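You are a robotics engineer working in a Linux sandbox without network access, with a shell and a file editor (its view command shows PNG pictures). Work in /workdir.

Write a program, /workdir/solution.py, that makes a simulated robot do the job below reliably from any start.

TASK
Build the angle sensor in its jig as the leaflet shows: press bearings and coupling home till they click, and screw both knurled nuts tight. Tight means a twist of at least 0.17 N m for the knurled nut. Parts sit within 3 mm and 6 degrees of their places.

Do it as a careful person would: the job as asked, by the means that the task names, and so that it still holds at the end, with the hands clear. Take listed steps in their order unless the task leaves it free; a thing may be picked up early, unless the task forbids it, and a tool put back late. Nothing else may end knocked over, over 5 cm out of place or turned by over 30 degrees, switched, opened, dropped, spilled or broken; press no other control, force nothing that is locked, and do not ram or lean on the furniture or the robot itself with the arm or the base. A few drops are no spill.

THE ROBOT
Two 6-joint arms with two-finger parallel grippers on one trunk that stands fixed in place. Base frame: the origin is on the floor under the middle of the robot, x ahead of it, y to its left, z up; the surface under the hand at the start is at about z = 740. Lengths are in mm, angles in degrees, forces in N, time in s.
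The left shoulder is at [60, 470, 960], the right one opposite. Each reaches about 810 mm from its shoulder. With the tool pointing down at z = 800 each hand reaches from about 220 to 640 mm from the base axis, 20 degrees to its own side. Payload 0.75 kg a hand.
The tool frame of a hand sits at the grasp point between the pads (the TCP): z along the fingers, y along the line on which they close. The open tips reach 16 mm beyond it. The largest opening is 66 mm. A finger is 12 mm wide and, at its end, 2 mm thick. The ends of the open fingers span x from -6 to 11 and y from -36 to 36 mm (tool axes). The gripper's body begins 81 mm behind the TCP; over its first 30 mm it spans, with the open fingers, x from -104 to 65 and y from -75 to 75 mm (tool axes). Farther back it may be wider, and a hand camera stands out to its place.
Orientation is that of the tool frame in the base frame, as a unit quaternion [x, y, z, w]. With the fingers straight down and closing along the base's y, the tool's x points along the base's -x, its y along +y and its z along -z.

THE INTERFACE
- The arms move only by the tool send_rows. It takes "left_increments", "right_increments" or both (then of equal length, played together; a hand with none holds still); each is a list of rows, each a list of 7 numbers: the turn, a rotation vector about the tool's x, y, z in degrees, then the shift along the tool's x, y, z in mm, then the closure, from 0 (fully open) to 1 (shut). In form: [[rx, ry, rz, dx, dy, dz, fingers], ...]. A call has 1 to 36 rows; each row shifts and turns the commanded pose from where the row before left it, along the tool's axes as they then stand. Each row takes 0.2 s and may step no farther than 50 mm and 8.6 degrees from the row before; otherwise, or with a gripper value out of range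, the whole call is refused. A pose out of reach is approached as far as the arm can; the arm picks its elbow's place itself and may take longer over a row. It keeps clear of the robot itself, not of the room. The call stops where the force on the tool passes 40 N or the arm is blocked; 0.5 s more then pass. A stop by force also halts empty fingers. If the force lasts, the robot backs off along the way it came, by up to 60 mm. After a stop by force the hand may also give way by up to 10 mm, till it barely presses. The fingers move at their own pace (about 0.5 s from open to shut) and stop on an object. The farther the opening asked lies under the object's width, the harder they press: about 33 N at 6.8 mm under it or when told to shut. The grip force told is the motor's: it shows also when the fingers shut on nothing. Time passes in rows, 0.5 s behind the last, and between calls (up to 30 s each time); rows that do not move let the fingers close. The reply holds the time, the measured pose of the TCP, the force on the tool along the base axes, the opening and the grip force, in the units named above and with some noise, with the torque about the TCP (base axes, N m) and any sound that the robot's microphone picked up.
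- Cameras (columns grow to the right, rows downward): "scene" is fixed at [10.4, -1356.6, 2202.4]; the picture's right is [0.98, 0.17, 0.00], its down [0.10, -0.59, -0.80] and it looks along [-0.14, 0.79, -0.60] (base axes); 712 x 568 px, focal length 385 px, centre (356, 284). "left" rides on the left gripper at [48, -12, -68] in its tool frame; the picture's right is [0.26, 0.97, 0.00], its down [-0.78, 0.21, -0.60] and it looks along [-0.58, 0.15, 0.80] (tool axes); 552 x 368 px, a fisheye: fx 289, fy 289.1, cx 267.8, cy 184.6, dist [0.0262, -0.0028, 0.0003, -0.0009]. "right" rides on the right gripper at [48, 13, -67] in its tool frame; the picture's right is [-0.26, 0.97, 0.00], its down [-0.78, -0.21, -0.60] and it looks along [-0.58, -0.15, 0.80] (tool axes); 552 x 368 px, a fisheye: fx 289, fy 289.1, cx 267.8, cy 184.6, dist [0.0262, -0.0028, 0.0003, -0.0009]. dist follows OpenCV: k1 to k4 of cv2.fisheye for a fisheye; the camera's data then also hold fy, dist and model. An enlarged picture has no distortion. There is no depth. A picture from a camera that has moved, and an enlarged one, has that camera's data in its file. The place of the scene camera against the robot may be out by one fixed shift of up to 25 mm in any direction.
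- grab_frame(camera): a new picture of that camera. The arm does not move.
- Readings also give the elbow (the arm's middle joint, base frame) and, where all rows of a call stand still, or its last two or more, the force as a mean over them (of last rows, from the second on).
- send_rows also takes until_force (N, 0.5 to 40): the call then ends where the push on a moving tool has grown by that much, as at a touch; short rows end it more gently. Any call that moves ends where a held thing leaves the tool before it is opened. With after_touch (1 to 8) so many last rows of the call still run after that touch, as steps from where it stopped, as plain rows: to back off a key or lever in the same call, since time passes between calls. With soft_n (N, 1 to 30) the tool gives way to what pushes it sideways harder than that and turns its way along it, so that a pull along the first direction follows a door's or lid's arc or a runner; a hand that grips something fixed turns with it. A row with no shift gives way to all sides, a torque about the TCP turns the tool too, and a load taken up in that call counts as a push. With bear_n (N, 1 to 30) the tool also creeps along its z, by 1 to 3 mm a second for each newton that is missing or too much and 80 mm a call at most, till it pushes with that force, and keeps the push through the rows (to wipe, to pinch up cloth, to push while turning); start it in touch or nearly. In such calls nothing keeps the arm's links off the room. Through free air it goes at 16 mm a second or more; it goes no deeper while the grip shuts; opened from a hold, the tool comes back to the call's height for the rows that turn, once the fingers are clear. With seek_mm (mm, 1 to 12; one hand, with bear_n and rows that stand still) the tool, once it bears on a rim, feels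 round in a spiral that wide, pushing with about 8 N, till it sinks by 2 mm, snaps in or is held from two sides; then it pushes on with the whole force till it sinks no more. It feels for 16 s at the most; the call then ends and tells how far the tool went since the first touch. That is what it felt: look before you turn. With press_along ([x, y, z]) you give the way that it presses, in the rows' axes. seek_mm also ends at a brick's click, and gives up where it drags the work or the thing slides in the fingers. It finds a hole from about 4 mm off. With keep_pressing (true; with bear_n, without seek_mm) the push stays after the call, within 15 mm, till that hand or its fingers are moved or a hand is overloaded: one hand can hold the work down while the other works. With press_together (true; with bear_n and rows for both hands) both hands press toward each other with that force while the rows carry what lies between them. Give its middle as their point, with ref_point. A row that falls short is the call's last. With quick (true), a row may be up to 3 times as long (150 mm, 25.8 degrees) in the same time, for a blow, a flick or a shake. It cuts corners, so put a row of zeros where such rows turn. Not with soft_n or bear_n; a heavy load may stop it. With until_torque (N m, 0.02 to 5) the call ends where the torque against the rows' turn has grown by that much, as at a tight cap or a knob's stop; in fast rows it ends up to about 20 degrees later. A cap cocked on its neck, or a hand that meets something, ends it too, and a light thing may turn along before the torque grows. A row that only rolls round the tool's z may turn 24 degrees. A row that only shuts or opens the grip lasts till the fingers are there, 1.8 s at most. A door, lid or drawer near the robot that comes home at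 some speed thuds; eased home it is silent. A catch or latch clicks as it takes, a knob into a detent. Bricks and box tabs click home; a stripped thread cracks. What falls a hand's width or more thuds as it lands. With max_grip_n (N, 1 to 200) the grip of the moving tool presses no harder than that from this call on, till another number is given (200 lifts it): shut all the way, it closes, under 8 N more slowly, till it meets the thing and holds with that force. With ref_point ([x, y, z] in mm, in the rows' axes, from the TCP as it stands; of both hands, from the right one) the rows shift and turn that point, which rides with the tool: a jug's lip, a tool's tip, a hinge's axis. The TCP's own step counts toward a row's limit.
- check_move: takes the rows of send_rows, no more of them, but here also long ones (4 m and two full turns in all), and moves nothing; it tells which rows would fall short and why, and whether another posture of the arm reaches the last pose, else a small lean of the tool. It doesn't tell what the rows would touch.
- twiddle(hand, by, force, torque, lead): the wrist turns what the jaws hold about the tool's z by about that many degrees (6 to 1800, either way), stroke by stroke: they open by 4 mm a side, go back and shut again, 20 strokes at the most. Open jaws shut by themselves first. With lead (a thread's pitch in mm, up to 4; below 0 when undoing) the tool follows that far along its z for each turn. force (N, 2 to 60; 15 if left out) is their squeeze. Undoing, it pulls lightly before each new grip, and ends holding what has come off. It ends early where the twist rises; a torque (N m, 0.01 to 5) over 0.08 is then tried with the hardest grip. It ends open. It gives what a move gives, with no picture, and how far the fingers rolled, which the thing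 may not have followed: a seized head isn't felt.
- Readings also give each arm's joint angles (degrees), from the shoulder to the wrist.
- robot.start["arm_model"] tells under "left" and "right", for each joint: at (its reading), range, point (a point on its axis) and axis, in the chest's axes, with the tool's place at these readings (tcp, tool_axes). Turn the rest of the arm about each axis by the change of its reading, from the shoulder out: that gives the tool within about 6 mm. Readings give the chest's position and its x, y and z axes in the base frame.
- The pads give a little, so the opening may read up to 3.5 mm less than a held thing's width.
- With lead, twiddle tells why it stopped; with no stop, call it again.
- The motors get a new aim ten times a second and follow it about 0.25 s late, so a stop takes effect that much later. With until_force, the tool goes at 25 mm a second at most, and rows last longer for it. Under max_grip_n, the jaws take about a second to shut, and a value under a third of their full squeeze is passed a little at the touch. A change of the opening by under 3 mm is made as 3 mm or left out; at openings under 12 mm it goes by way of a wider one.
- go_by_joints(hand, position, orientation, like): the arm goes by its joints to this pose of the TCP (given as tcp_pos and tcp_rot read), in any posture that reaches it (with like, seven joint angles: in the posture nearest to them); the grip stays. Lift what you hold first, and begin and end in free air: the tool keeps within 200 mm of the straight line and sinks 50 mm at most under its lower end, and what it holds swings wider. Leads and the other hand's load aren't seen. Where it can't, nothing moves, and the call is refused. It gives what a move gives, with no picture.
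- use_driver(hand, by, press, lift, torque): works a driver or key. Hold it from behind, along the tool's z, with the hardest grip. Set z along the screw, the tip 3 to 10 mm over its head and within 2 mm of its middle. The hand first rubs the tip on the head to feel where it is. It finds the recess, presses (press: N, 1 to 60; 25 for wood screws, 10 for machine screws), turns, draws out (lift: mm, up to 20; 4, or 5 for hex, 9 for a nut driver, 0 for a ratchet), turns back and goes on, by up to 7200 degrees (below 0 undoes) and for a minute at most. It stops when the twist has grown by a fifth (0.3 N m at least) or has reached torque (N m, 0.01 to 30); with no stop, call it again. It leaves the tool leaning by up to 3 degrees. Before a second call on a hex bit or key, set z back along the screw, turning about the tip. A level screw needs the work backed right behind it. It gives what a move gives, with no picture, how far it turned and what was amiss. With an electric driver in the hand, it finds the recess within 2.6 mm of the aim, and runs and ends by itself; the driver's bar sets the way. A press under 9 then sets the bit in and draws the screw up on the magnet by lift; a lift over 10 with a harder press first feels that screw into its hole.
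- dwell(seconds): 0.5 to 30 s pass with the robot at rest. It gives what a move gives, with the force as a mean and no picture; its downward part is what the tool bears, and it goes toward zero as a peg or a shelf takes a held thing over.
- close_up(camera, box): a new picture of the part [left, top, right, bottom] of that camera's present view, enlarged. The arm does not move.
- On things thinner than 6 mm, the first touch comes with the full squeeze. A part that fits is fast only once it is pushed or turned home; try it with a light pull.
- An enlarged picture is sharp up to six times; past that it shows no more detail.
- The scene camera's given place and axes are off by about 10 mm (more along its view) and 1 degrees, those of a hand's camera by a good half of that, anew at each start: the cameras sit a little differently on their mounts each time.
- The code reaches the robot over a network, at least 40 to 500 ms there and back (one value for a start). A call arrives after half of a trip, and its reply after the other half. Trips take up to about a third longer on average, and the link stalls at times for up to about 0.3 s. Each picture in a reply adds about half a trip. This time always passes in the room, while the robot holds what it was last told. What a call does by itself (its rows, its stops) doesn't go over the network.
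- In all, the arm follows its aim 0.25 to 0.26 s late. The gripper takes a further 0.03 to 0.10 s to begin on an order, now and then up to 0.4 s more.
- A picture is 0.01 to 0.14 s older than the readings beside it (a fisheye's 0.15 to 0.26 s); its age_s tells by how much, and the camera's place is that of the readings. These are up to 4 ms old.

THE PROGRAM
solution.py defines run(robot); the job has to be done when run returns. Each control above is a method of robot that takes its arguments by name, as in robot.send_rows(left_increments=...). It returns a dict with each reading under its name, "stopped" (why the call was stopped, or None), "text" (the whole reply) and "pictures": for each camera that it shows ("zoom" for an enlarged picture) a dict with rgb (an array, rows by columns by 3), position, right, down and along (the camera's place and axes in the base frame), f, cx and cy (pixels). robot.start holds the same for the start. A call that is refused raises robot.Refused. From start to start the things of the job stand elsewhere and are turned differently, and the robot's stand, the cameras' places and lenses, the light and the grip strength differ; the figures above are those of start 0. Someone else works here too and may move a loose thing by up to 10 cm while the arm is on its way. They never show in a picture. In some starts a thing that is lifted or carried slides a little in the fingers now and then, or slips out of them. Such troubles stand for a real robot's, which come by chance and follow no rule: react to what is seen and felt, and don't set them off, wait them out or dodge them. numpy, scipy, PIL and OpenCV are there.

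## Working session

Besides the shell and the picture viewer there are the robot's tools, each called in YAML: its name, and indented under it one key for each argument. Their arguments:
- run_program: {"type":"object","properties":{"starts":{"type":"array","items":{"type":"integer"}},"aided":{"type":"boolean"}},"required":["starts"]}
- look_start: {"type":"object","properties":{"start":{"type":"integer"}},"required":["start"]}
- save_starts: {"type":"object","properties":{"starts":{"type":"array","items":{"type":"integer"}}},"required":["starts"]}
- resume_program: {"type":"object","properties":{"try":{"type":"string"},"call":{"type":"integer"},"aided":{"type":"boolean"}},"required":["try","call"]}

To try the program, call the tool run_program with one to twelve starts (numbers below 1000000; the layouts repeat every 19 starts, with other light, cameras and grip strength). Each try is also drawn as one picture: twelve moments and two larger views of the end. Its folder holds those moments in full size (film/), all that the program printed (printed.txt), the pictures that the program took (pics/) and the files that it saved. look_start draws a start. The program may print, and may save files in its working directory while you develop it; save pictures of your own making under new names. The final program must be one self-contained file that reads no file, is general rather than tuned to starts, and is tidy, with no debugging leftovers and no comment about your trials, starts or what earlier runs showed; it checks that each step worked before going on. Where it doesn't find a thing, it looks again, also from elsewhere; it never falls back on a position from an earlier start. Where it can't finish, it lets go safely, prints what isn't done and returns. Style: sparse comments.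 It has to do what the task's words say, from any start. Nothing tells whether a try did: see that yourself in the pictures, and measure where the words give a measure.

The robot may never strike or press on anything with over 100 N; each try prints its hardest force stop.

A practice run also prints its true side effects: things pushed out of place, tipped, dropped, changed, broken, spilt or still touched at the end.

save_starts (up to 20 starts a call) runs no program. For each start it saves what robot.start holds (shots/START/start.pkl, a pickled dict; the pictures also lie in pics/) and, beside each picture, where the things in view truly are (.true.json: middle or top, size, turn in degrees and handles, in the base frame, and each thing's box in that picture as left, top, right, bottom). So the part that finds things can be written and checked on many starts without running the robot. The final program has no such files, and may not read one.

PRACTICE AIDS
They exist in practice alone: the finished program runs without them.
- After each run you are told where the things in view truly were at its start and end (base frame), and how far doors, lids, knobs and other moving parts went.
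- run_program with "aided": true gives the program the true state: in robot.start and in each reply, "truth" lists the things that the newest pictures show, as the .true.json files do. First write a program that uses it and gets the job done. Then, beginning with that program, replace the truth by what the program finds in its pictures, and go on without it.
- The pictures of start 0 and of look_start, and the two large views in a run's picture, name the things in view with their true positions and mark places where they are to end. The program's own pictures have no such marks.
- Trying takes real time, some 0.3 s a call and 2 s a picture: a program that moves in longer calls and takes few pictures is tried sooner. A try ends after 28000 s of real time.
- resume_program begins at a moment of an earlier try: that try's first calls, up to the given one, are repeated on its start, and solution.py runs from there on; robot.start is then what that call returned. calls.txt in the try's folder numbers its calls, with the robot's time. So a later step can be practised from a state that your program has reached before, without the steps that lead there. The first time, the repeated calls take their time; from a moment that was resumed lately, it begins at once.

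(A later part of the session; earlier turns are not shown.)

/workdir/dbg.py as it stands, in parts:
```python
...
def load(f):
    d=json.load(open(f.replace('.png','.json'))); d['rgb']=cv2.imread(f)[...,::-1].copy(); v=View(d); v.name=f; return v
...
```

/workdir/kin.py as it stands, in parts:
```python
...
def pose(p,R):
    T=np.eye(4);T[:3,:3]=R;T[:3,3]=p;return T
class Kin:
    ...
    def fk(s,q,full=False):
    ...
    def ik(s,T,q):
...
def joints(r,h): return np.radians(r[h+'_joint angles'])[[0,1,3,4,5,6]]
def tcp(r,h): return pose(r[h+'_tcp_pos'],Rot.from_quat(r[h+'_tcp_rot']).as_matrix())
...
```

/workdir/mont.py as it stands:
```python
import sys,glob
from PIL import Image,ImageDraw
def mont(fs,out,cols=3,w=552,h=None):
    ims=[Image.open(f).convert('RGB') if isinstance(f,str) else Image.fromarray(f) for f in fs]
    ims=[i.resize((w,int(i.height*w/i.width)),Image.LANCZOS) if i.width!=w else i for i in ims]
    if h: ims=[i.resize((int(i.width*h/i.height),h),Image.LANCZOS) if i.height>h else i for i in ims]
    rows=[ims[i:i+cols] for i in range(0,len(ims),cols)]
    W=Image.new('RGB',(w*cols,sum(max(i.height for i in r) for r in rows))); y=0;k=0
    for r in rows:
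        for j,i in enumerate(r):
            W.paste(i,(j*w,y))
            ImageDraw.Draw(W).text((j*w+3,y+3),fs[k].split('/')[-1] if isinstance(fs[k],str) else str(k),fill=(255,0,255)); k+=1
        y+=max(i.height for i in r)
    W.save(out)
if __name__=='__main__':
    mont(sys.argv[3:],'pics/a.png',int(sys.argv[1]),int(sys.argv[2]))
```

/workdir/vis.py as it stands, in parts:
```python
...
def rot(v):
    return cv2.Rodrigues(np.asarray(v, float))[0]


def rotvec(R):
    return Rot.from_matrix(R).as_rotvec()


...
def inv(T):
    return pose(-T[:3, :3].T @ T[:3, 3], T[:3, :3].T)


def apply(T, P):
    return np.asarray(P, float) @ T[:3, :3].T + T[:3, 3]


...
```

View /workdir/start0/pics/000_right.png

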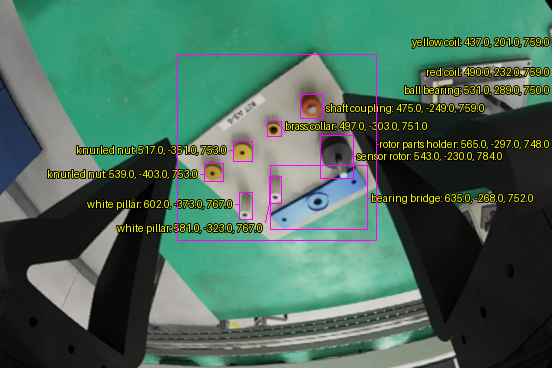

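```bash
cd /workdir && python3 mont.py 2 700 runs/009_start0/pics/007_left.png runs/009_start0/pics/008_zoom.png runs/009_start0/pics/011_zoom.png runs/009_start0/pics/012_zoom.png; python3 -c "
import pickle
L=pickle.load(open('runs/009_start0/log.pkl','rb'))
print(L[0][2]['arm_model'])
print(L[1][2]['text'])
print(L[2][2]['text'])
print(L[0][2].keys())
"; cat runs/009_start0/calls.txt | head
```

```text
{'left': {'at': [60.58, 18.23, 0.0, 62.04, 0.01, 100.38, 60.49], 'range': [[-175.0, 175.0], [-104.0, 70.0], [0.0, 0.0], [2.0, 178.0], [-175.0, 175.0], [-105.0, 126.0], [-175.0, 175.0]], 'point': [[60.0, 470.0, -48.0], [60.0, 470.0, 0.0], [60.0, 470.0, 0.0], [133.9, 339.0, 266.3], [230.7, 167.3, 300.1], [279.1, 81.4, 317.0], [278.5, 82.5, 212.3]], 'axis': [[0.0, 0.0, -1.0], [0.871, 0.4912, 0.0], [0.0, 0.0, 0.0], [0.871, 0.4912, 0.0], [-0.4841, 0.8585, -0.1691], [0.8711, 0.4912, -0.0002], [0.0057, -0.0098, 0.9999]], 'slides': [False, False, False, False, False, False, False], 'tcp': [278.1, 83.4, 117.3], 'tool_axes': [[-1.0, 0.0008, 0.0049], [0.0009, 1.0, 0.0098], [-0.0049, 0.0098, -0.9999]]}, 'right': {'at': [30.8, 3.27, 0.0, 95.54, 0.02, 81.8, 30.74], 'range': [[-175.0, 175.0], [-104.0, 70.0], [0.0, 0.0], [2.0, 178.0], [-175.0, 175.0], [-105.0, 126.0], [-175.0, 175.0]], 'point': [[60.0, -470.0, -48.1], [60.0, -470.0, 0.0], [60.0, -470.0, 0.0], [125.8, -430.8, 296.1], [295.5, -329.6, 265.5], [380.4, -279.0, 250.2], [379.4, -279.6, 145.4]], 'axis': [[0.0, 0.0, 1.0], [-0.512, 0.859, 0.0], [0.0, 0.0, 0.0], [-0.512, 0.859, 0.0], [0.8488, 0.506, -0.1532], [-0.512, 0.859, 0.0003], [-0.0093, -0.0052, -0.9999]], 'slides': [False, False, False, False, False, False, False], 'tcp': [378.6, -280.0, 50.4], 'tool_axes': [[-1.0, -0.0001, 0.0085], [-0.0001, 1.0, -0.0052], [-0.0085, -0.0052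, -1.0]]}}
clock: 2.4
left_tcp_pos: [439.2, 281.2, 1019.0]
left_tcp_rot: [0.087, 0.996, -0.005, -0.003]
left_contact_force: [-2.1, 2.1, -1.1]
left_mean force: [-3.16, 1.7, -0.55]
left_torque: [0.08, 0.11, 0.01]
left_grip_width: 65.9
left_gripper_force: 0.1
left_joint angles: [26.2, 12.8, 0.0, 81.1, 0.7, 86.3, 16.1]
left_elbow: [171.8, 414.9, 1238.8]
right_tcp_pos: [378.7, -280.1, 1010.3]
right_tcp_rot: [0.0, 1.0, -0.003, -0.004]
right_contact_force: [0.7, 0.4, 0.7]
right_mean force: [0.56, 0.52, 0.45]
right_torque: [-0.05, 0.02, 0.0]
right_grip_width: 65.9
right_gripper_force: 0.0
right_joint angles: [30.8, 3.3, 0.0, 95.6, 0.0, 81.8, 30.7]
right_elbow: [126.1, -431.1, 1256.0]
left joints allow a turn about the tool's z of: [190.0, -160.0]
chest position: [-0.0, -0.1, 960.0]
chest axes: [[1.0, 0.0, 0.0], [0.0, 1.0, 0.0], [0.0, 0.0, 1.0]]
taken
dict_keys(['stopped', 'text', 'clock', 'left_tcp_pos', 'left_tcp_rot', 'left_contact_force', 'left_torque', 'left_grip_width', 'left_gripper_force', 'left_joint angles', 'left_elbow', 'right_tcp_pos', 'right_tcp_rot', 'right_contact_force', 'right_torque', 'right_grip_width', 'right_gripper_force', 'right_joint angles', 'right_elbow', 'chest position', 'chest axes', 'truth', 'pictures', 'arm_model'])
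1 2.4 s send_rows
2 2.5 s grab_frame
3 4.2 s send_rows
4 4.3 s grab_frame
5 6.6 s send_rows
6 6.7 s grab_frame
7 6.8 s close_up
8 9.3 s send_rows
9 9.4 s grab_frame
10 9.6 s close_up
```

View /workdir/pics/a.png

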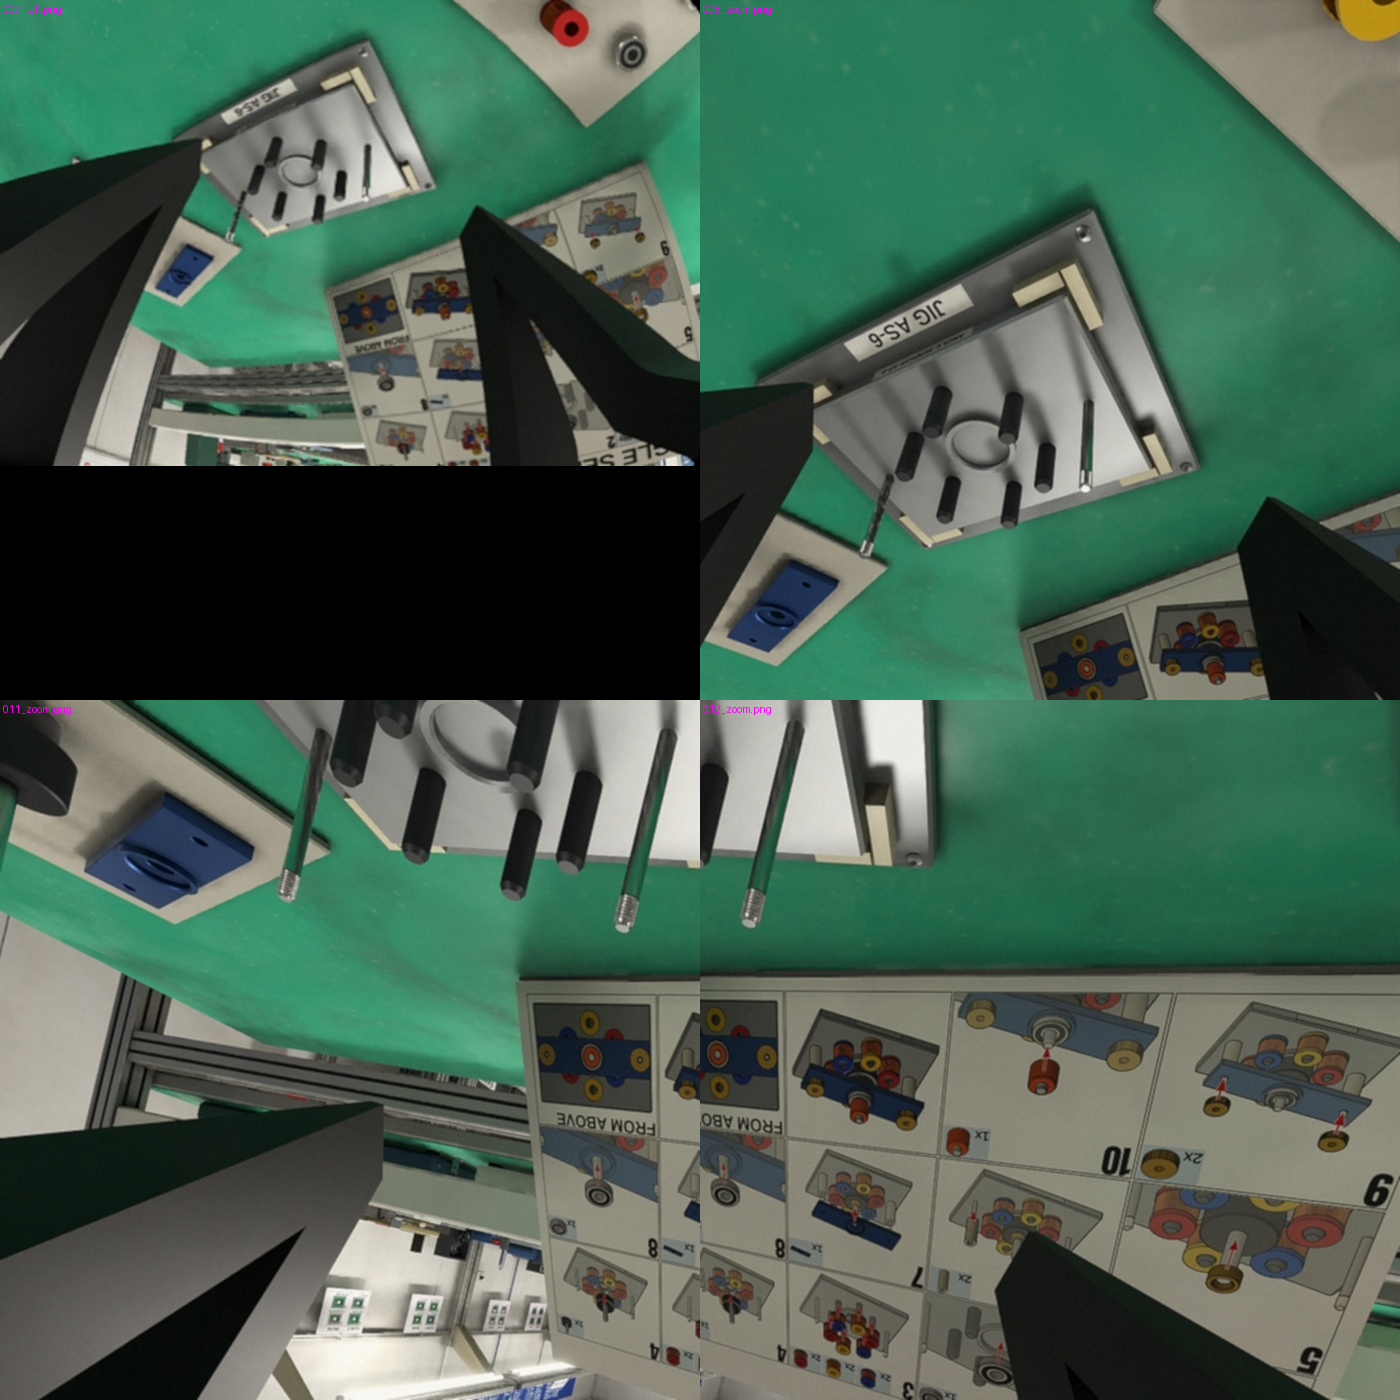

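```bash
cd /workdir && cat > id8.py <<'E'
from kin import *
import pickle
np.set_printoptions(precision=3,suppress=True,linewidth=200)
D=[]
for s in (0,1,2):
    L=pickle.load(open(f'runs/008_start{s}/log.pkl','rb'))
    K={h:Kin(L[0][2],h) for h in('left','right')}
    for n,kw,r,c in L[1:]:
        h=kw.get('hand') or ('left' if 'left_increments' in kw else 'right')
        if n!='send_rows' or h+'_mean force' not in r: continue
        q=joints(r,h); qm,e=K[h].ik(tcp(r,h),q); qc,e2=K[h].ik(pose(*c[h]),q)
        T,J,P,A=K[h].fk(qm,True); J[:3]/=1000; rad=lambda p:np.hypot(*(p[:2]-P[1,:2]))/1000
        tau=-J.T@np.r_[r[h+'_mean force'],r[h+'_torque']]
        D.append((qc-qm,tau,[rad(P[2]),rad(P[4]),rad(T[:3,3])]))
d,tau,r=map(np.array,zip(*D)); print(len(d))
for j in range(6):
    X=np.c_[tau[:,j],np.ones(len(d)),r] if j in(1,2,4) else np.c_[tau[:,j],np.ones(len(d))]
    c=np.linalg.lstsq(X,d[:,j],rcond=None)[0]
    X2=X.copy();X2[:,0]=d[:,j]; c2=np.linalg.lstsq(X2,tau[:,j],rcond=None)[0]
    print(j,'kp %.1f..%.1f'%(c2[0],1/c[0]),np.degrees(c[1:]),'res deg %.3f'%np.degrees((X@c-d[:,j]).std()),'tau sd %.2f'%tau[:,j].std(),np.percentile(tau[:,j],[3,50,97]))
E
python3 id8.py; cat ex6.py; cat runs/008_start0/solution.py | tail -40
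```

```text
150
0 kp 21.2..149.4 [-0.021] res deg 0.168 tau sd 0.18 [-0.306 -0.043  0.3  ]
1 kp 11.5..82.7 [  2.787  18.833 -30.879  11.996] res deg 0.851 tau sd 0.50 [-1.042 -0.213  0.911]
2 kp 94.7..178.9 [-0.716 -4.06   7.852 -4.41 ] res deg 0.312 tau sd 1.08 [-1.57  -0.331  1.361]
3 kp 1.8..49.2 [-0.073] res deg 0.274 tau sd 0.05 [-0.076 -0.014  0.07 ]
4 kp 13.2..1168.0 [ 1.261  9.241 -6.167 -0.728] res deg 0.297 tau sd 0.69 [-1.087 -0.013  0.996]
5 kp -0.5..-38.2 [0.121] res deg 0.328 tau sd 0.03 [-0.053 -0.004  0.047]
def run(robot):
    e=Ex(robot); rng=np.random.default_rng(0)
    try:
      for h,s in (('left',1),('right',-1)):
        K=Kin(robot.start,h)
        T=tool([420,250*s,900],-30*s,10)
        r=e.call('go_by_joints',hand=h,position=list(T[:3,3]),orientation=list(Rot.from_matrix(T[:3,:3]).as_quat())); e.cmd[h]=(T[:3,3],T[:3,:3]); e.show(h)
        if h=='left': print(r['text'])
        for p,az,t in (([400,300,870],-30,20),([520,20,870],-44,32),([540,-50,880],-44,44),([560,300,870],0,20),([350,400,870],10,10)):
            T=tool(np.array(p)*[1,s,1],az*s,t); e.go(h,T[:3,3],T[:3,:3],hold=2)
            q0,_=K.ik(T,joints(e.last,h))
            for i in range(8):
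                F=K.fk(q0+np.radians(rng.normal(size=6)*[.7,1.6,1.2,1,1,1]))
                e.call('send_rows',**{h+'_increments':e.rows(h,F[:3,3],F[:3,:3],hold=i%2*2,step=12,astep=2)})
    finally:
        e.save()
        return np.array(s.last[h+'_tcp_pos']),Rot.from_quat(s.last[h+'_tcp_rot']).as_matrix()
    def rows(s,h,p,R,g=None,step=25,astep=6,hold=2):
        p0,R0=s.cmd[h]; p=np.array(p,float)
        if g is not None: s.g[h]=g
        rv=Rot.from_matrix(R0.T@R).as_rotvec(degrees=True)
        n=max(1,int(np.ceil(max(np.linalg.norm(p-p0)/step,np.linalg.norm(rv)/astep))))
        out=[];Rc=R0
        for i in range(n):
            out.append([*(rv/n),*(Rc.T@(p-p0)/n),s.g[h]]); Rc=Rc@Rot.from_rotvec(rv/n,degrees=True).as_matrix()
        out+=[[0,0,0,0,0,0,s.g[h]]]*hold
        s.cmd[h]=(p,R)
        return [[float(x) for x in r] for r in out]
    def go(s,h,p,R=None,g=None,step=25,astep=6,hold=2,**kw):
        if R is None: R=s.cmd[h][1]
        rows=s.rows(h,p,R,g,step,astep,hold)
        for i in range(0,len(rows),36):
            r=s.call('send_rows',**{h+'_increments':rows[i:i+36]},**kw)
        s.show(h); return r
    def show(s,h):
        pm,Rm=s.meas(h); p,R=s.cmd[h]; r=s.last
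        print(h,'t',r['clock'],'cmd',p,'err',pm-p,'rot',Rot.from_matrix(Rm@R.T).as_rotvec(degrees=True),'F',r[h+'_contact_force'],'w',r[h+'_grip_width'],r[h+'_gripper_force'],r['stopped'],'real %.1f'%r.get('real',0))
    def grab(s,h): return s.call('grab_frame',camera=h)
    def zoom(s,h,box): return s.call('close_up',camera=h,box=box)
    def save(s): pickle.dump(s.log,open('log.pkl','wb'))
def run(robot):
    e=Ex(robot); rng=np.random.default_rng(0)
    try:
      for h,s in (('left',1),('right',-1)):
        K=Kin(robot.start,h)
        T=tool([420,250*s,900],-30*s,10)
        r=e.call('go_by_joints',hand=h,position=list(T[:3,3]),orientation=list(Rot.from_matrix(T[:3,:3]).as_quat())); e.cmd[h]=(T[:3,3],T[:3,:3]); e.show(h)
        if h=='left': print(r['text'])
        for p,az,t in (([400,300,870],-30,20),([520,20,870],-44,32),([540,-50,880],-44,44),([560,300,870],0,20),([350,400,870],10,10)):
            T=tool(np.array(p)*[1,s,1],az*s,t); e.go(h,T[:3,3],T[:3,:3],hold=2)
            q0,_=K.ik(T,joints(e.last,h))
            for i in range(8):
                F=K.fk(q0+np.radians(rng.normal(size=6)*[.7,1.6,1.2,1,1,1]))
                e.call('send_rows',**{h+'_increments':e.rows(h,F[:3,3],F[:3,:3],hold=i%2*2,step=12,astep=2)})
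    finally:
        e.save()
```

```bash
cd /workdir && df -h . | tail -1; mkdir -p old && mv ba0.py c[124-8].p* id[1-8].p* ex[1-7].py old/ 2>/dev/null
cat > arm.py <<'E'
def tool_pose(p, heading, tilt):
    """The tool leaning by tilt from straight down, its fingers pointing toward heading."""
    return pose(p, rot([0, 0, np.radians(heading)]) @ np.diag([-1.0, 1, -1]) @ rot([0, -np.radians(tilt), 0]))


def between(A, B, step=30.0, turn=6.0):
    """Evenly spaced poses on the straight way from A (left out) to B."""
    shift, spin = B[:3, 3] - A[:3, 3], rotvec(B[:3, :3] @ A[:3, :3].T)
    n = max(1, int(np.ceil(max(np.linalg.norm(shift) / step, np.degrees(np.linalg.norm(spin)) / turn))))
    return [pose(A[:3, 3] + shift * t, rot(spin * t) @ A[:3, :3]) for t in np.arange(1, n + 1) / n]


class Chain:
    """Kinematics of one arm in the base frame."""
    USED = [0, 1, 3, 4, 5, 6]

    def __init__(self, start, side):
        model = start['arm_model'][side]
        chest = pose(start['chest position'], Rot.from_matrix(np.array(start['chest axes']).T).as_matrix())
        self.rest, self.range = np.radians(model['at'])[self.USED], np.radians(model['range'])[self.USED]
        self.points = apply(chest, model['point'])[self.USED]
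        axes = (np.array(model['axis']) @ chest[:3, :3].T)[self.USED]
        self.axes = axes / np.linalg.norm(axes, axis=1)[:, None]
        self.tip = chest @ pose(model['tcp'], Rot.from_matrix(np.array(model['tool_axes']).T).as_matrix())

    def links(self, q):
        """Tool pose, Jacobian and joint places."""
        T, P, A = np.eye(4), np.zeros((6, 3)), np.zeros((6, 3))
        for i, (p, a, d) in enumerate(zip(self.points, self.axes, q - self.rest)):
            P[i], A[i], R = apply(T, p), T[:3, :3] @ a, rot(a * d)
            T = T @ pose(p - R @ p, R)
        T = T @ self.tip
        return T, np.vstack([np.cross(A, T[:3, 3] - P).T, A.T]), P

    def fk(self, q):
        return self.links(q)[0]

    def ik(self, T, q):
        q, scale = np.array(q, float), np.array([1, 1, 1, 200, 200, 200])
        for _ in range(40):
            F, J, _ = self.links(q)
            miss = scale * np.r_[T[:3, 3] - F[:3, 3], rotvec(T[:3, :3] @ F[:3, :3].T)]
            if np.abs(miss).max() < 1e-3:
                break
            J = J * scale[:, None]
            step = np.linalg.solve(J.T @ J + np.eye(6), J.T @ miss)
            q += step * min(1, 0.4 / np.abs(step).max())
        return q

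    def play(self, q):
        """How far each joint's aim has to lie off the joint before it moves down or up."""
        T, _, P = self.links(q)
        elbow, wrist, tip = (np.hypot(*(p - P[1])[:2]) / 1000 for p in (P[2], P[4], T[:3, 3]))
        upper, fore, hand = elbow + wrist + tip / 2, wrist + tip / 2 - 1.5 * elbow, tip - wrist
        low = [-0.17, -0.723 - 2.027 * upper, -0.213 - 1.091 * fore, -0.205, -0.224 - 1.432 * hand, -0.018]
        high = [0.148, 0.212 - 0.582 * upper, 0.842 - 1.706 * fore, 0.053, 0.13 - 1.432 * hand, 0.225]
        return np.radians(low), np.radians(high)


class Arm:
    """One soft arm: keeps track of its aim and leads its joints through their friction."""

    def __init__(self, robot, side):
        self.robot, self.side, self.chain = robot, side, Chain(robot.start, side)
        self.closure, self.aim, self.bias = 0.0, None, np.zeros(6)
        self.read(robot.start)

    def read(self, reply):
        self.reply, side = reply, self.side
        self.tcp = pose(reply[side + '_tcp_pos'], Rot.from_quat(reply[side + '_tcp_rot']).as_matrix())
        self.q = self.chain.ik(self.tcp, np.radians(reply[side + '_joint angles'])[Chain.USED])
        self.gap = reply[side + '_grip_width']
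        self.force = np.array(reply.get(side + '_mean force', reply[side + '_contact_force']))
        self.torque = np.array(reply[side + '_torque'])

    def jump(self, T):
        """Goes to a pose through free air, which also makes the aim known."""
        self.read(self.robot.go_by_joints(hand=self.side, position=T[:3, 3].tolist(),
                                          orientation=Rot.from_matrix(T[:3, :3]).as_quat().tolist()))
        self.aim, self.bias = self.chain.ik(T, self.q), np.zeros(6)

    def send(self, aims, closures=None, **options):
        rows, T = [], self.chain.fk(self.aim)
        for aim, closure in zip(aims, closures or [self.closure] * len(aims)):
            for U in between(T, self.chain.fk(aim), 48, 8.4):
                D, T = inv(T) @ U, U
                rows.append(np.r_[np.degrees(rotvec(D[:3, :3])), D[:3, 3], closure].round(6).tolist())
            self.aim, self.closure = aim, closure
        for i in range(0, len(rows), 36):
            self.read(self.robot.send_rows(**{self.side + '_increments': rows[i:i + 36]}, **options))
E
cat > dev.py <<'E'
import sys, pickle, time, traceback
np.set_printoptions(precision=2, suppress=True, linewidth=190)
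class Logged:
    def __init__(s, robot):
        s.r = robot; s.start = robot.start; s.Refused = robot.Refused; s.log = [('start', {}, s.slim(robot.start), {})]; s.notes = []
    def slim(s, r):
        r = dict(r)
        if 'pictures' in r: r['pictures'] = {k: {a: b for a, b in p.items() if a != 'rgb'} for k, p in r['pictures'].items()}
        return r
    def note(s, **kw): s.log[-1][3].update(kw)
    def __getattr__(s, name):
        f = getattr(s.r, name)
        def call(**kw):
            t = time.time(); r = f(**kw); s.log.append((name, kw, s.slim(r), {'real': time.time() - t})); return r
        return call
def logged(main):
    def run(robot):
        out = sys.stdout; sys.stdout = open('out.txt', 'w', buffering=1); R = Logged(robot); t = time.time()
        try: main(R)
        except BaseException: traceback.print_exc(file=sys.stdout); print('EXC', traceback.format_exc()[-600:], file=out)
        finally:
            pickle.dump(R.log, open('log.pkl', 'wb')); sys.stdout = out; print('calls', len(R.log) - 1, 'real %.0f' % (time.time() - t), 'cpu %.0f' % time.process_time())
    return run
E
cat > e1.py <<'E'
@logged
def run(robot):
    a=Arm(robot,'left'); T=tool_pose((500,40,880),-44,32); a.jump(tool_pose((450,200,950),-30,20)); a.send([a.chain.ik(T,a.q)]*3)
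    d=np.degrees; e=np.eye(6)
    for j,step,dither in ((5,.1,0),(5,.1,1),(4,.05,0),(4,.05,1),(0,.04,0),(0,.04,1),(2,-.05,0),(2,-.05,1)):
        lo,hi=a.chain.play(a.q); q0=a.q.copy(); mid=q0+(lo+hi)/2
        mid[j]=q0[j]+(hi[j] if step>0 else lo[j]); a.send([mid,mid]); q0=a.q.copy(); out=[]
        for k in range(1,15):
            t=mid+e[j]*np.radians(step*k)
            a.send([t+e[1]*np.radians(.4),t] if dither else [t,t]); out.append(d(a.q-q0))
        out=np.array(out); print(j,step,dither,out[:,j],'others',out[-1])
E
cat vis.py parts.py arm.py dev.py e1.py > solution.py
```

```text
/dev/vda        252G  2.0G   80G   3% /
```

run_program:
  starts: [0]
  aided: true

```text
start 0: the program ran to its end; ended at 124 s after 122 calls; force stops 0; side effects: none; picture: runs/011_start0/film.png
truly, at the start (base frame, mm): red coil middle [402.0, 259.0, 759.0], turned -60.0 degrees; yellow coil middle [421.0, 349.0, 759.0], turned -60.0 degrees; blue coil middle [368.0, 318.0, 759.0], turned -60.0 degrees; red coil middle [490.0, 232.0, 759.0], turned -60.0 degrees; yellow coil middle [437.0, 201.0, 759.0], turned -60.0 degrees; blue coil middle [456.0, 291.0, 759.0], turned -60.0 degrees; sensor rotor middle [543.0, -230.0, 784.0], turned -68.0 degrees; brass collar middle [497.0, -303.0, 751.0], turned -68.0 degrees; bearing bridge middle [635.0, -268.0, 752.0], turned -68.0 degrees; white pillar middle [581.0, -323.0, 767.0], turned -68.0 degrees; white pillar middle [602.0, -373.0, 767.0], turned -68.0 degrees; knurled nut middle [517.0, -351.0, 753.0], turned -68.0 degrees; ball bearing middle [531.0, 289.0, 750.0], turned -60.0 degrees; knurled nut middle [539.0, -403.0, 753.0], turned -68.0 degrees; shaft coupling middle [475.0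, -249.0, 759.0], turned -68.0 degrees; rotor parts holder middle [565.0, -297.0, 748.0], turned -68.0 degrees
truly, at the end (base frame, mm): red coil middle [402.0, 259.0, 759.0], turned -60.0 degrees; yellow coil middle [421.0, 349.0, 759.0], turned -60.0 degrees; blue coil middle [368.0, 318.0, 759.0], turned -60.0 degrees; red coil middle [490.0, 232.0, 759.0], turned -60.0 degrees; yellow coil middle [437.0, 201.0, 759.0], turned -60.0 degrees; blue coil middle [456.0, 291.0, 759.0], turned -60.0 degrees; sensor rotor middle [543.0, -230.0, 784.0], turned -68.0 degrees; brass collar middle [497.0, -303.0, 751.0], turned -68.0 degrees; bearing bridge middle [635.0, -268.0, 752.0], turned -68.0 degrees; white pillar middle [581.0, -323.0, 767.0], turned -68.0 degrees; white pillar middle [602.0, -373.0, 767.0], turned -68.0 degrees; knurled nut middle [517.0, -351.0, 753.0], turned -68.0 degrees; ball bearing middle [531.0, 289.0, 750.0], turned -60.0 degrees; knurled nut middle [539.0, -403.0, 753.0], turned -68.0 degrees; shaft coupling middle [475.0, -249.0, 759.0], turned -68.0 degrees; stator plate middle [540.0, 0.0, 784.0], turned -90.0 degrees
calls 122 real 48 cpu 1
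```

```bash
cd /workdir && cat $(ls -d runs/* | tail -1)/out.txt
```

```text
5 0.1 0 [-0.    0.28  0.25  0.25  0.25  0.25  0.3   1.12  1.13  1.15  1.68  1.61  1.61  1.64] others [ 0.02 -0.07  0.04 -0.29 -0.04  1.64]
5 0.1 1 [-0.08 -0.08  0.32  0.24  0.23  0.22  0.92  0.93  0.93  1.05  0.87  1.1   1.26  1.34] others [-0.04 -0.14  0.22 -0.03 -0.49  1.34]
4 0.05 0 [0.05 0.08 0.06 0.25 0.29 0.24 0.2  0.17 0.17 0.13 0.19 0.17 0.16 0.18] others [-0.03 -0.05  0.23  0.14  0.18 -0.24]
4 0.05 1 [-0.24 -0.25 -0.29 -0.15  0.32  0.39  0.34  0.48  0.53  0.44  0.3   0.28  0.49  0.8 ] others [ 0.01 -0.07  0.22 -0.18  0.8   0.2 ]
0 0.04 0 [0.08 0.08 0.2  0.28 0.29 0.41 0.42 0.45 0.47 0.61 0.62 0.62 0.62 0.68] others [ 0.68 -0.13  0.33 -0.53 -0.38  0.54]
0 0.04 1 [0.04 0.05 0.09 0.18 0.21 0.3  0.37 0.34 0.34 0.34 0.34 0.43 0.43 0.43] others [ 0.43 -0.03 -0.07 -0.02  0.03  0.03]
2 -0.05 0 [-0.01 -0.14 -0.07 -0.21 -0.16 -0.24 -0.27 -0.28 -0.31 -0.31 -0.25 -0.21 -0.4  -0.48] others [ 0.06 -0.09 -0.48 -0.86 -0.14  1.21]
2 -0.05 1 [-0.08 -0.19 -0.27 -0.45 -0.54 -0.59 -0.58 -0.58 -0.6  -0.62 -0.62 -1.   -0.95 -0.94] others [-0.13 -0.05 -0.94  0.05 -0.73 -0.11]
```

```bash
cd /workdir && cat > lib.py <<'E'
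from dbg import *
for f in ('parts.py','arm.py'): exec(open(f).read())
def loadlog(run):
    d=sorted(glob.glob(f'runs/{run:03d}_*' if isinstance(run,int) else f'runs/{run}*'))[0]
    return pickle.load(open(d+'/log.pkl','rb'))
def rtcp(r,h): return pose(r[h+'_tcp_pos'],Rot.from_quat(r[h+'_tcp_rot']).as_matrix())
def rq(r,h): return np.radians(r[h+'_joint angles'])[Chain.USED]
def commands(L,h):
    T=None
    for n,kw,r,_ in L:
        if n=='go_by_joints' and kw['hand']==h: T=pose(kw['position'],Rot.from_quat(kw['orientation']).as_matrix())
        elif n=='send_rows' and h+'_increments' in kw and T is not None:
            for row in kw[h+'_increments']: T=T@pose(row[3:6],rot(np.radians(row[:3])))
            yield T,r,kw
E
cat > q1.py <<'E'
from lib import *
np.set_printoptions(precision=4,suppress=True,linewidth=200)
L=loadlog(11); C=Chain(L[0][2],'left')
for i,(T,r,kw) in enumerate(commands(L,'left')):
    if i>46: break
    M=rtcp(r,'left'); print(i,T[:3,3].round(2),M[:3,3],Rot.from_matrix(T[:3,:3]).as_quat(),r['left_tcp_rot'],np.degrees(rotvec(M[:3,:3]@T[:3,:3].T)).round(2))
E
python3 q1.py
```

```text
0 [500.  40. 880.] [495.1  43.8 868. ] [ 0.3601  0.8913 -0.1033  0.2556] [0.36, 0.894, -0.099, 0.246] [0.86 0.88 0.13]
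1 [498.53  40.8  887.83] [495.2  43.7 868.1] [ 0.3567  0.8902 -0.106   0.2627] [0.36, 0.894, -0.099, 0.246] [ 1.54  1.5  -0.17]
2 [498.53  40.8  887.83] [495.2  43.7 868.2] [ 0.356   0.8905 -0.1062  0.2626] [0.36, 0.894, -0.099, 0.246] [ 1.58  1.46 -0.26]
3 [498.53  40.8  887.83] [495.5  43.4 868.5] [ 0.3552  0.8908 -0.1064  0.2625] [0.358, 0.895, -0.1, 0.247] [ 1.42  1.41 -0.11]
4 [498.53  40.8  887.83] [495.5  43.5 868.7] [ 0.3544  0.8911 -0.1066  0.2624] [0.357, 0.895, -0.101, 0.247] [ 1.33  1.43 -0.13]
5 [498.53  40.8  887.83] [495.5  43.5 868.8] [ 0.3536  0.8915 -0.1069  0.2623] [0.357, 0.895, -0.101, 0.247] [ 1.37  1.39 -0.21]
6 [498.53  40.8  887.83] [495.6  43.4 869. ] [ 0.3529  0.8918 -0.1071  0.2623] [0.357, 0.895, -0.101, 0.247] [ 1.41  1.36 -0.3 ]
7 [498.53  40.8  887.83] [495.6  43.4 869.1] [ 0.3521  0.8921 -0.1073  0.2622] [0.357, 0.895, -0.101, 0.247] [ 1.44  1.32 -0.38]
8 [498.53  40.8  887.83] [495.8  43.4 869.1] [ 0.3513  0.8924 -0.1076  0.2621] [0.357, 0.895, -0.101, 0.248] [ 1.44  1.18 -0.45]
9 [498.53  40.8  887.83] [496.2  44.  868.9] [ 0.3505  0.8927 -0.1078  0.262 ] [0.353, 0.897, -0.1, 0.248] [ 1.49  1.21 -0.02]
10 [498.53  40.8  887.83] [496.1  44.  868.9] [ 0.3497  0.893  -0.108   0.2619] [0.353, 0.897, -0.1, 0.248] [ 1.52  1.18 -0.1 ]
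11 [498.53  40.8  887.83] [496.   44.  868.9] [ 0.349   0.8933 -0.1082  0.2618] [0.353, 0.897, -0.1, 0.248] [ 1.56  1.14 -0.19]
12 [498.53  40.8  887.83] [495.9  44.  868.4] [ 0.3482  0.8936 -0.1085  0.2617] [0.348, 0.898, -0.102, 0.248] [1.26 1.28 0.22]
13 [498.53  40.8  887.83] [495.3  44.5 867.8] [ 0.3474  0.8939 -0.1087  0.2616] [0.349, 0.899, -0.101, 0.246] [1.52 1.42 0.08]
14 [498.53  40.8  887.83] [495.5  44.3 868.2] [ 0.3466  0.8942 -0.1089  0.2615] [0.349, 0.899, -0.101, 0.246] [ 1.56  1.39 -0.01]
15 [498.53  40.8  887.83] [495.5  44.  868.6] [ 0.3458  0.8945 -0.1092  0.2614] [0.349, 0.899, -0.101, 0.246] [ 1.6   1.35 -0.09]
16 [498.92  41.01 888.44] [495.6  43.9 868.9] [ 0.3455  0.8945 -0.1081  0.2624] [0.349, 0.899, -0.101, 0.246] [ 1.54  1.5  -0.17]
17 [498.92  41.01 888.44] [495.2  44.3 868.7] [ 0.3447  0.8948 -0.1083  0.2623] [0.349, 0.899, -0.101, 0.245] [ 1.62  1.56 -0.27]
18 [498.92  41.01 888.44] [495.5  44.  869.1] [ 0.3439  0.8951 -0.1086  0.2622] [0.349, 0.899, -0.101, 0.245] [ 1.66  1.53 -0.35]
19 [498.92  41.01 888.44] [495.7  44.1 869.5] [ 0.3431  0.8954 -0.1088  0.2621] [0.345, 0.9, -0.103, 0.246] [ 1.34  1.55 -0.04]
20 [498.92  41.01 888.44] [495.7  43.9 869.6] [ 0.3424  0.8957 -0.109   0.2621] [0.345, 0.9, -0.104, 0.247] [ 1.24  1.44 -0.14]
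21 [498.92  41.01 888.44] [495.8  43.9 869.6] [ 0.3416  0.896  -0.1092  0.262 ] [0.345, 0.9, -0.104, 0.247] [ 1.28  1.41 -0.22]
22 [498.92  41.01 888.44] [495.8  44.  869.7] [ 0.3408  0.8963 -0.1095  0.2619] [0.345, 0.9, -0.104, 0.247] [ 1.32  1.37 -0.31]
23 [498.92  41.01 888.44] [496.2  44.4 869.5] [ 0.34    0.8966 -0.1097  0.2618] [0.341, 0.901, -0.103, 0.246] [1.39 1.48 0.07]
24 [498.92  41.01 888.44] [496.   44.5 869.4] [ 0.3392  0.8969 -0.1099  0.2617] [0.341, 0.901, -0.103, 0.246] [ 1.43  1.44 -0.01]
25 [498.92  41.01 888.44] [496.2  44.3 869.7] [ 0.3385  0.8972 -0.1102  0.2616] [0.341, 0.901, -0.103, 0.246] [ 1.47  1.41 -0.09]
26 [498.92  41.01 888.44] [496.2  44.  869.8] [ 0.3377  0.8975 -0.1104  0.2615] [0.341, 0.901, -0.103, 0.247] [ 1.46  1.27 -0.17]
27 [498.92  41.01 888.44] [496.2  44.  869.9] [ 0.3369  0.8977 -0.1106  0.2614] [0.341, 0.901, -0.104, 0.247] [ 1.4   1.27 -0.28]
28 [498.92  41.01 888.44] [496.5  43.8 869.9] [ 0.3361  0.898  -0.1108  0.2613] [0.34, 0.901, -0.104, 0.248] [ 1.37  1.14 -0.25]
29 [498.92  41.01 888.44] [496.   44.1 869.7] [ 0.3353  0.8983 -0.1111  0.2612] [0.338, 0.902, -0.105, 0.247] [ 1.3   1.3  -0.13]
30 [498.92  41.01 888.44] [496.3  43.8 869.8] [ 0.3345  0.8986 -0.1113  0.2611] [0.338, 0.902, -0.105, 0.248] [ 1.3   1.16 -0.21]
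31 [499.33  41.2  889.33] [495.8  44.3 869.6] [ 0.3357  0.8976 -0.1114  0.2632] [0.337, 0.903, -0.104, 0.247] [1.49 1.52 0.09]
32 [499.23  41.31 889.24] [495.9  44.2 869.8] [ 0.3357  0.8977 -0.1112  0.2628] [0.337, 0.903, -0.104, 0.247] [1.46 1.49 0.09]
33 [499.13  41.41 889.14] [496.   44.2 869.9] [ 0.3358  0.8978 -0.1111  0.2624] [0.337, 0.903, -0.104, 0.247] [1.42 1.45 0.09]
34 [499.02  41.51 889.05] [496.   44.3 869.9] [ 0.3358  0.8979 -0.1109  0.262 ] [0.337, 0.903, -0.104, 0.247] [1.39 1.42 0.09]
35 [498.92  41.62 888.95] [496.   44.3 869.9] [ 0.3358  0.8981 -0.1107  0.2616] [0.338, 0.903, -0.104, 0.246] [ 1.42  1.47 -0.03]
36 [498.82  41.72 888.86] [495.6  44.6 869. ] [ 0.3359  0.8982 -0.1105  0.2613] [0.337, 0.903, -0.103, 0.245] [1.5  1.51 0.09]
37 [498.72  41.83 888.76] [495.5  44.8 868.9] [ 0.3359  0.8983 -0.1104  0.2609] [0.337, 0.903, -0.103, 0.245] [1.46 1.48 0.09]
38 [498.61  41.93 888.67] [495.4  44.9 868.8] [ 0.336   0.8984 -0.1102  0.2605] [0.337, 0.903, -0.103, 0.245] [1.43 1.44 0.09]
39 [498.51  42.04 888.57] [495.3  45.  868.7] [ 0.336   0.8985 -0.11    0.2601] [0.337, 0.903, -0.103, 0.245] [1.39 1.41 0.09]
40 [498.41  42.14 888.48] [495.3  45.  868.7] [ 0.336   0.8986 -0.1098  0.2597] [0.337, 0.903, -0.103, 0.245] [1.36 1.37 0.09]
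41 [498.3   42.24 888.38] [495.2  45.1 868.6] [ 0.3361  0.8988 -0.1097  0.2594] [0.337, 0.903, -0.103, 0.245] [1.32 1.34 0.09]
42 [498.2   42.35 888.29] [494.8  45.4 868.2] [ 0.3361  0.8989 -0.1095  0.259 ] [0.338, 0.903, -0.103, 0.244] [ 1.35  1.39 -0.03]
43 [498.1   42.45 888.2 ] [494.8  45.5 868.2] [ 0.3362  0.899  -0.1093  0.2586] [0.338, 0.903, -0.103, 0.244] [ 1.32  1.36 -0.03]
44 [497.99  42.56 888.1 ] [494.7  45.5 868.2] [ 0.3362  0.8991 -0.1092  0.2582] [0.338, 0.903, -0.103, 0.244] [ 1.28  1.32 -0.03]
45 [497.89  42.66 888.01] [494.7  45.5 868.3] [ 0.3362  0.8992 -0.109   0.2578] [0.338, 0.903, -0.103, 0.244] [ 1.25  1.28 -0.03]
46 [497.76  42.88 887.71] [494.6  45.6 868.2] [ 0.3358  0.8989 -0.1094  0.2592] [0.338, 0.903, -0.103, 0.244] [ 1.36  1.41 -0.07]
```

```bash
cd /workdir && cat > q2.py <<'E'
from lib import *
import itertools
D=[]
for name in ('008_start0','008_start1','008_start2','011'):
  L=loadlog(name)
  for h in('left','right'):
    C=Chain(L[0][2],h)
    for T,r,kw in commands(L,h):
        qm=C.ik(rtcp(r,h),rq(r,h)); qc=C.ik(T,qm); lo,hi=C.play(qm); _,J,_=C.links(qc)
        if np.abs(qc-qm)[3:].max()<.03: D.append((T[:3,:3],np.linalg.inv(J)[3:,3:],(qm-qc+(lo+hi)/2)[3:]))
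R,Ji,e=map(np.array,zip(*D)); w=np.einsum('nij,nj->ni',np.linalg.inv(Ji),e); print(len(R),np.degrees(w.std(0)),np.degrees(np.einsum('nji,nj->ni',R,w).std(0)))
G=Rot.create_group('O').as_matrix(); out=[]
def test(name,Q):
    d=Rot.from_matrix(Q@R.transpose(0,2,1)).as_rotvec(); out.append(((d*w).sum()/np.sqrt((d*d).sum()*(w*w).sum()+1e-20),name))
rnd=lambda x,s:np.round(x/s)*s
for gi,g in enumerate(G):
    A=Rot.from_matrix(R@g)
    for s in (.01,.005,.004,.002,1/127,1/255,1/128): test(('quat',gi,s),Rot.from_quat(rnd(A.as_quat(),s)).as_matrix()@g.T)
    for s in (.01,.02,np.radians(.5),np.radians(1),np.pi/256,np.pi/128):
        test(('rv',gi,s),Rot.from_rotvec(rnd(A.as_rotvec(),s)).as_matrix()@g.T)
        for q in ('xyz','xzy','yxz','yzx','zxy','zyx','zyz','xyx','yxy'): test((q,gi,s),Rot.from_euler(q,rnd(A.as_euler(q),s)).as_matrix()@g.T)
for s in (.01,.02,.005):
  for i,j in itertools.permutations(range(3),2):
    a=rnd(R[:,:,i],s);b=rnd(R[:,:,j],s);a/=np.linalg.norm(a,axis=1)[:,None];b-=a*(a*b).sum(1)[:,None];b/=np.linalg.norm(b,axis=1)[:,None]
    Q=np.zeros_like(R);Q[:,:,i]=a;Q[:,:,j]=b;Q[:,:,3-i-j]=np.cross(a,b)*(1 if (j-i)%3==1 else -1); test(('gs',i,j,s),Q)
out.sort(key=lambda a:-a[0]); print(*out[:12],sep='\n')
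E
python3 q2.py 2>&1 | grep -v -i warn
```

```text
391 [0.16 0.18 0.2 ] [0.14 0.18 0.22]
(np.float64(0.17436116305554092), ('yxz', 20, 0.01))
(np.float64(0.13491545971803426), ('yxz', 0, 0.01))
(np.float64(0.13423017747593163), ('xyz', 7, 0.01))
(np.float64(0.12941067715154042), ('yxz', 13, 0.01))
(np.float64(0.1251815816989958), ('xyz', 9, 0.01))
(np.float64(0.12125296332712894), ('zyz', 13, 0.01))
(np.float64(0.11799125557188732), ('quat', 21, 0.005))
(np.float64(0.11799125557188647), ('quat', 16, 0.005))
(np.float64(0.11799125557188644), ('quat', 13, 0.005))
(np.float64(0.11799125557188571), ('quat', 20, 0.005))
(np.float64(0.11097545162897726), ('zyz', 9, 0.01))
(np.float64(0.10733958162139964), ('zyz', 20, 0.01))
```

```bash
cd /workdir && cat > e2.py <<'E'
@logged
def run(robot):
    a=Arm(robot,'left'); d=np.degrees
    def row(r,n=1): a.read(robot.send_rows(left_increments=[list(map(float,r))+[0]]*n))
    for head,tilt in ((0,0),(-40,0),(-40,20)):
        a.jump(tool_pose((400,300,950),head,tilt))
        for ax,step,n in ((2,.1,30),(2,-.1,30),(2,.23,13)):
            out=[]
            if step>0 and n==30: q0=a.q.copy()
            for k in range(n):
                row(np.eye(6)[ax]*step); out.append(d(a.q-q0))
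            out=np.array(out); print(head,tilt,step); print(out[:,3:].T)
E
cat vis.py parts.py arm.py dev.py e2.py > solution.py
```

```text
(no output)
```

run_program:
  starts: [16]
  aided: true

```text
start 16: the program ran to its end; ended at 192 s after 222 calls; force stops 0; side effects: none; picture: runs/012_start16/film.png
truly, at the start (base frame, mm): red coil middle [571.0, 253.0, 759.0], turned -77.0 degrees; yellow coil middle [616.0, 333.0, 759.0], turned -77.0 degrees; blue coil middle [556.0, 320.0, 759.0], turned -77.0 degrees; yellow coil middle [586.0, 187.0, 759.0], turned -77.0 degrees; sensor rotor middle [508.0, -206.0, 784.0], turned -118.0 degrees; brass collar middle [423.0, -217.0, 751.0], turned -118.0 degrees; bearing bridge middle [537.0, -301.0, 752.0], turned -118.0 degrees; white pillar middle [461.0, -294.0, 767.0], turned -118.0 degrees; white pillar middle [435.0, -343.0, 767.0], turned -118.0 degrees; ball bearing middle [685.0, 320.0, 750.0], turned -77.0 degrees; knurled nut middle [398.0, -263.0, 753.0], turned -118.0 degrees; knurled nut middle [372.0, -312.0, 753.0], turned -118.0 degrees; shaft coupling middle [450.0, -166.0, 759.0], turned -118.0 degrees; rotor parts holder middle [470.0, -265.0, 748.0], turned -118.0 degrees; stator plate middle [540.0, 0.0, 784.0], turned -90.0 degrees
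truly, at the end (base frame, mm): red coil middle [571.0, 253.0, 759.0], turned -77.0 degrees; yellow coil middle [616.0, 333.0, 759.0], turned -77.0 degrees; blue coil middle [556.0, 320.0, 759.0], turned -77.0 degrees; yellow coil middle [586.0, 187.0, 759.0], turned -77.0 degrees; sensor rotor middle [508.0, -206.0, 784.0], turned -118.0 degrees; brass collar middle [423.0, -217.0, 751.0], turned -118.0 degrees; bearing bridge middle [537.0, -301.0, 752.0], turned -118.0 degrees; white pillar middle [461.0, -294.0, 767.0], turned -118.0 degrees; white pillar middle [435.0, -343.0, 767.0], turned -118.0 degrees; ball bearing middle [685.0, 320.0, 750.0], turned -77.0 degrees; knurled nut middle [398.0, -263.0, 753.0], turned -118.0 degrees; knurled nut middle [372.0, -312.0, 753.0], turned -118.0 degrees; shaft coupling middle [450.0, -166.0, 759.0], turned -118.0 degrees; coil holder middle [627.0, 266.0, 743.0], turned -77.0 degrees; rotor parts holder middle [470.0, -265.0, 748.0], turned -118.0 degrees; stator plate middle [540.0, 0.0, 784.0], turned -90.0 degrees
calls 222 real 87 cpu 1
```

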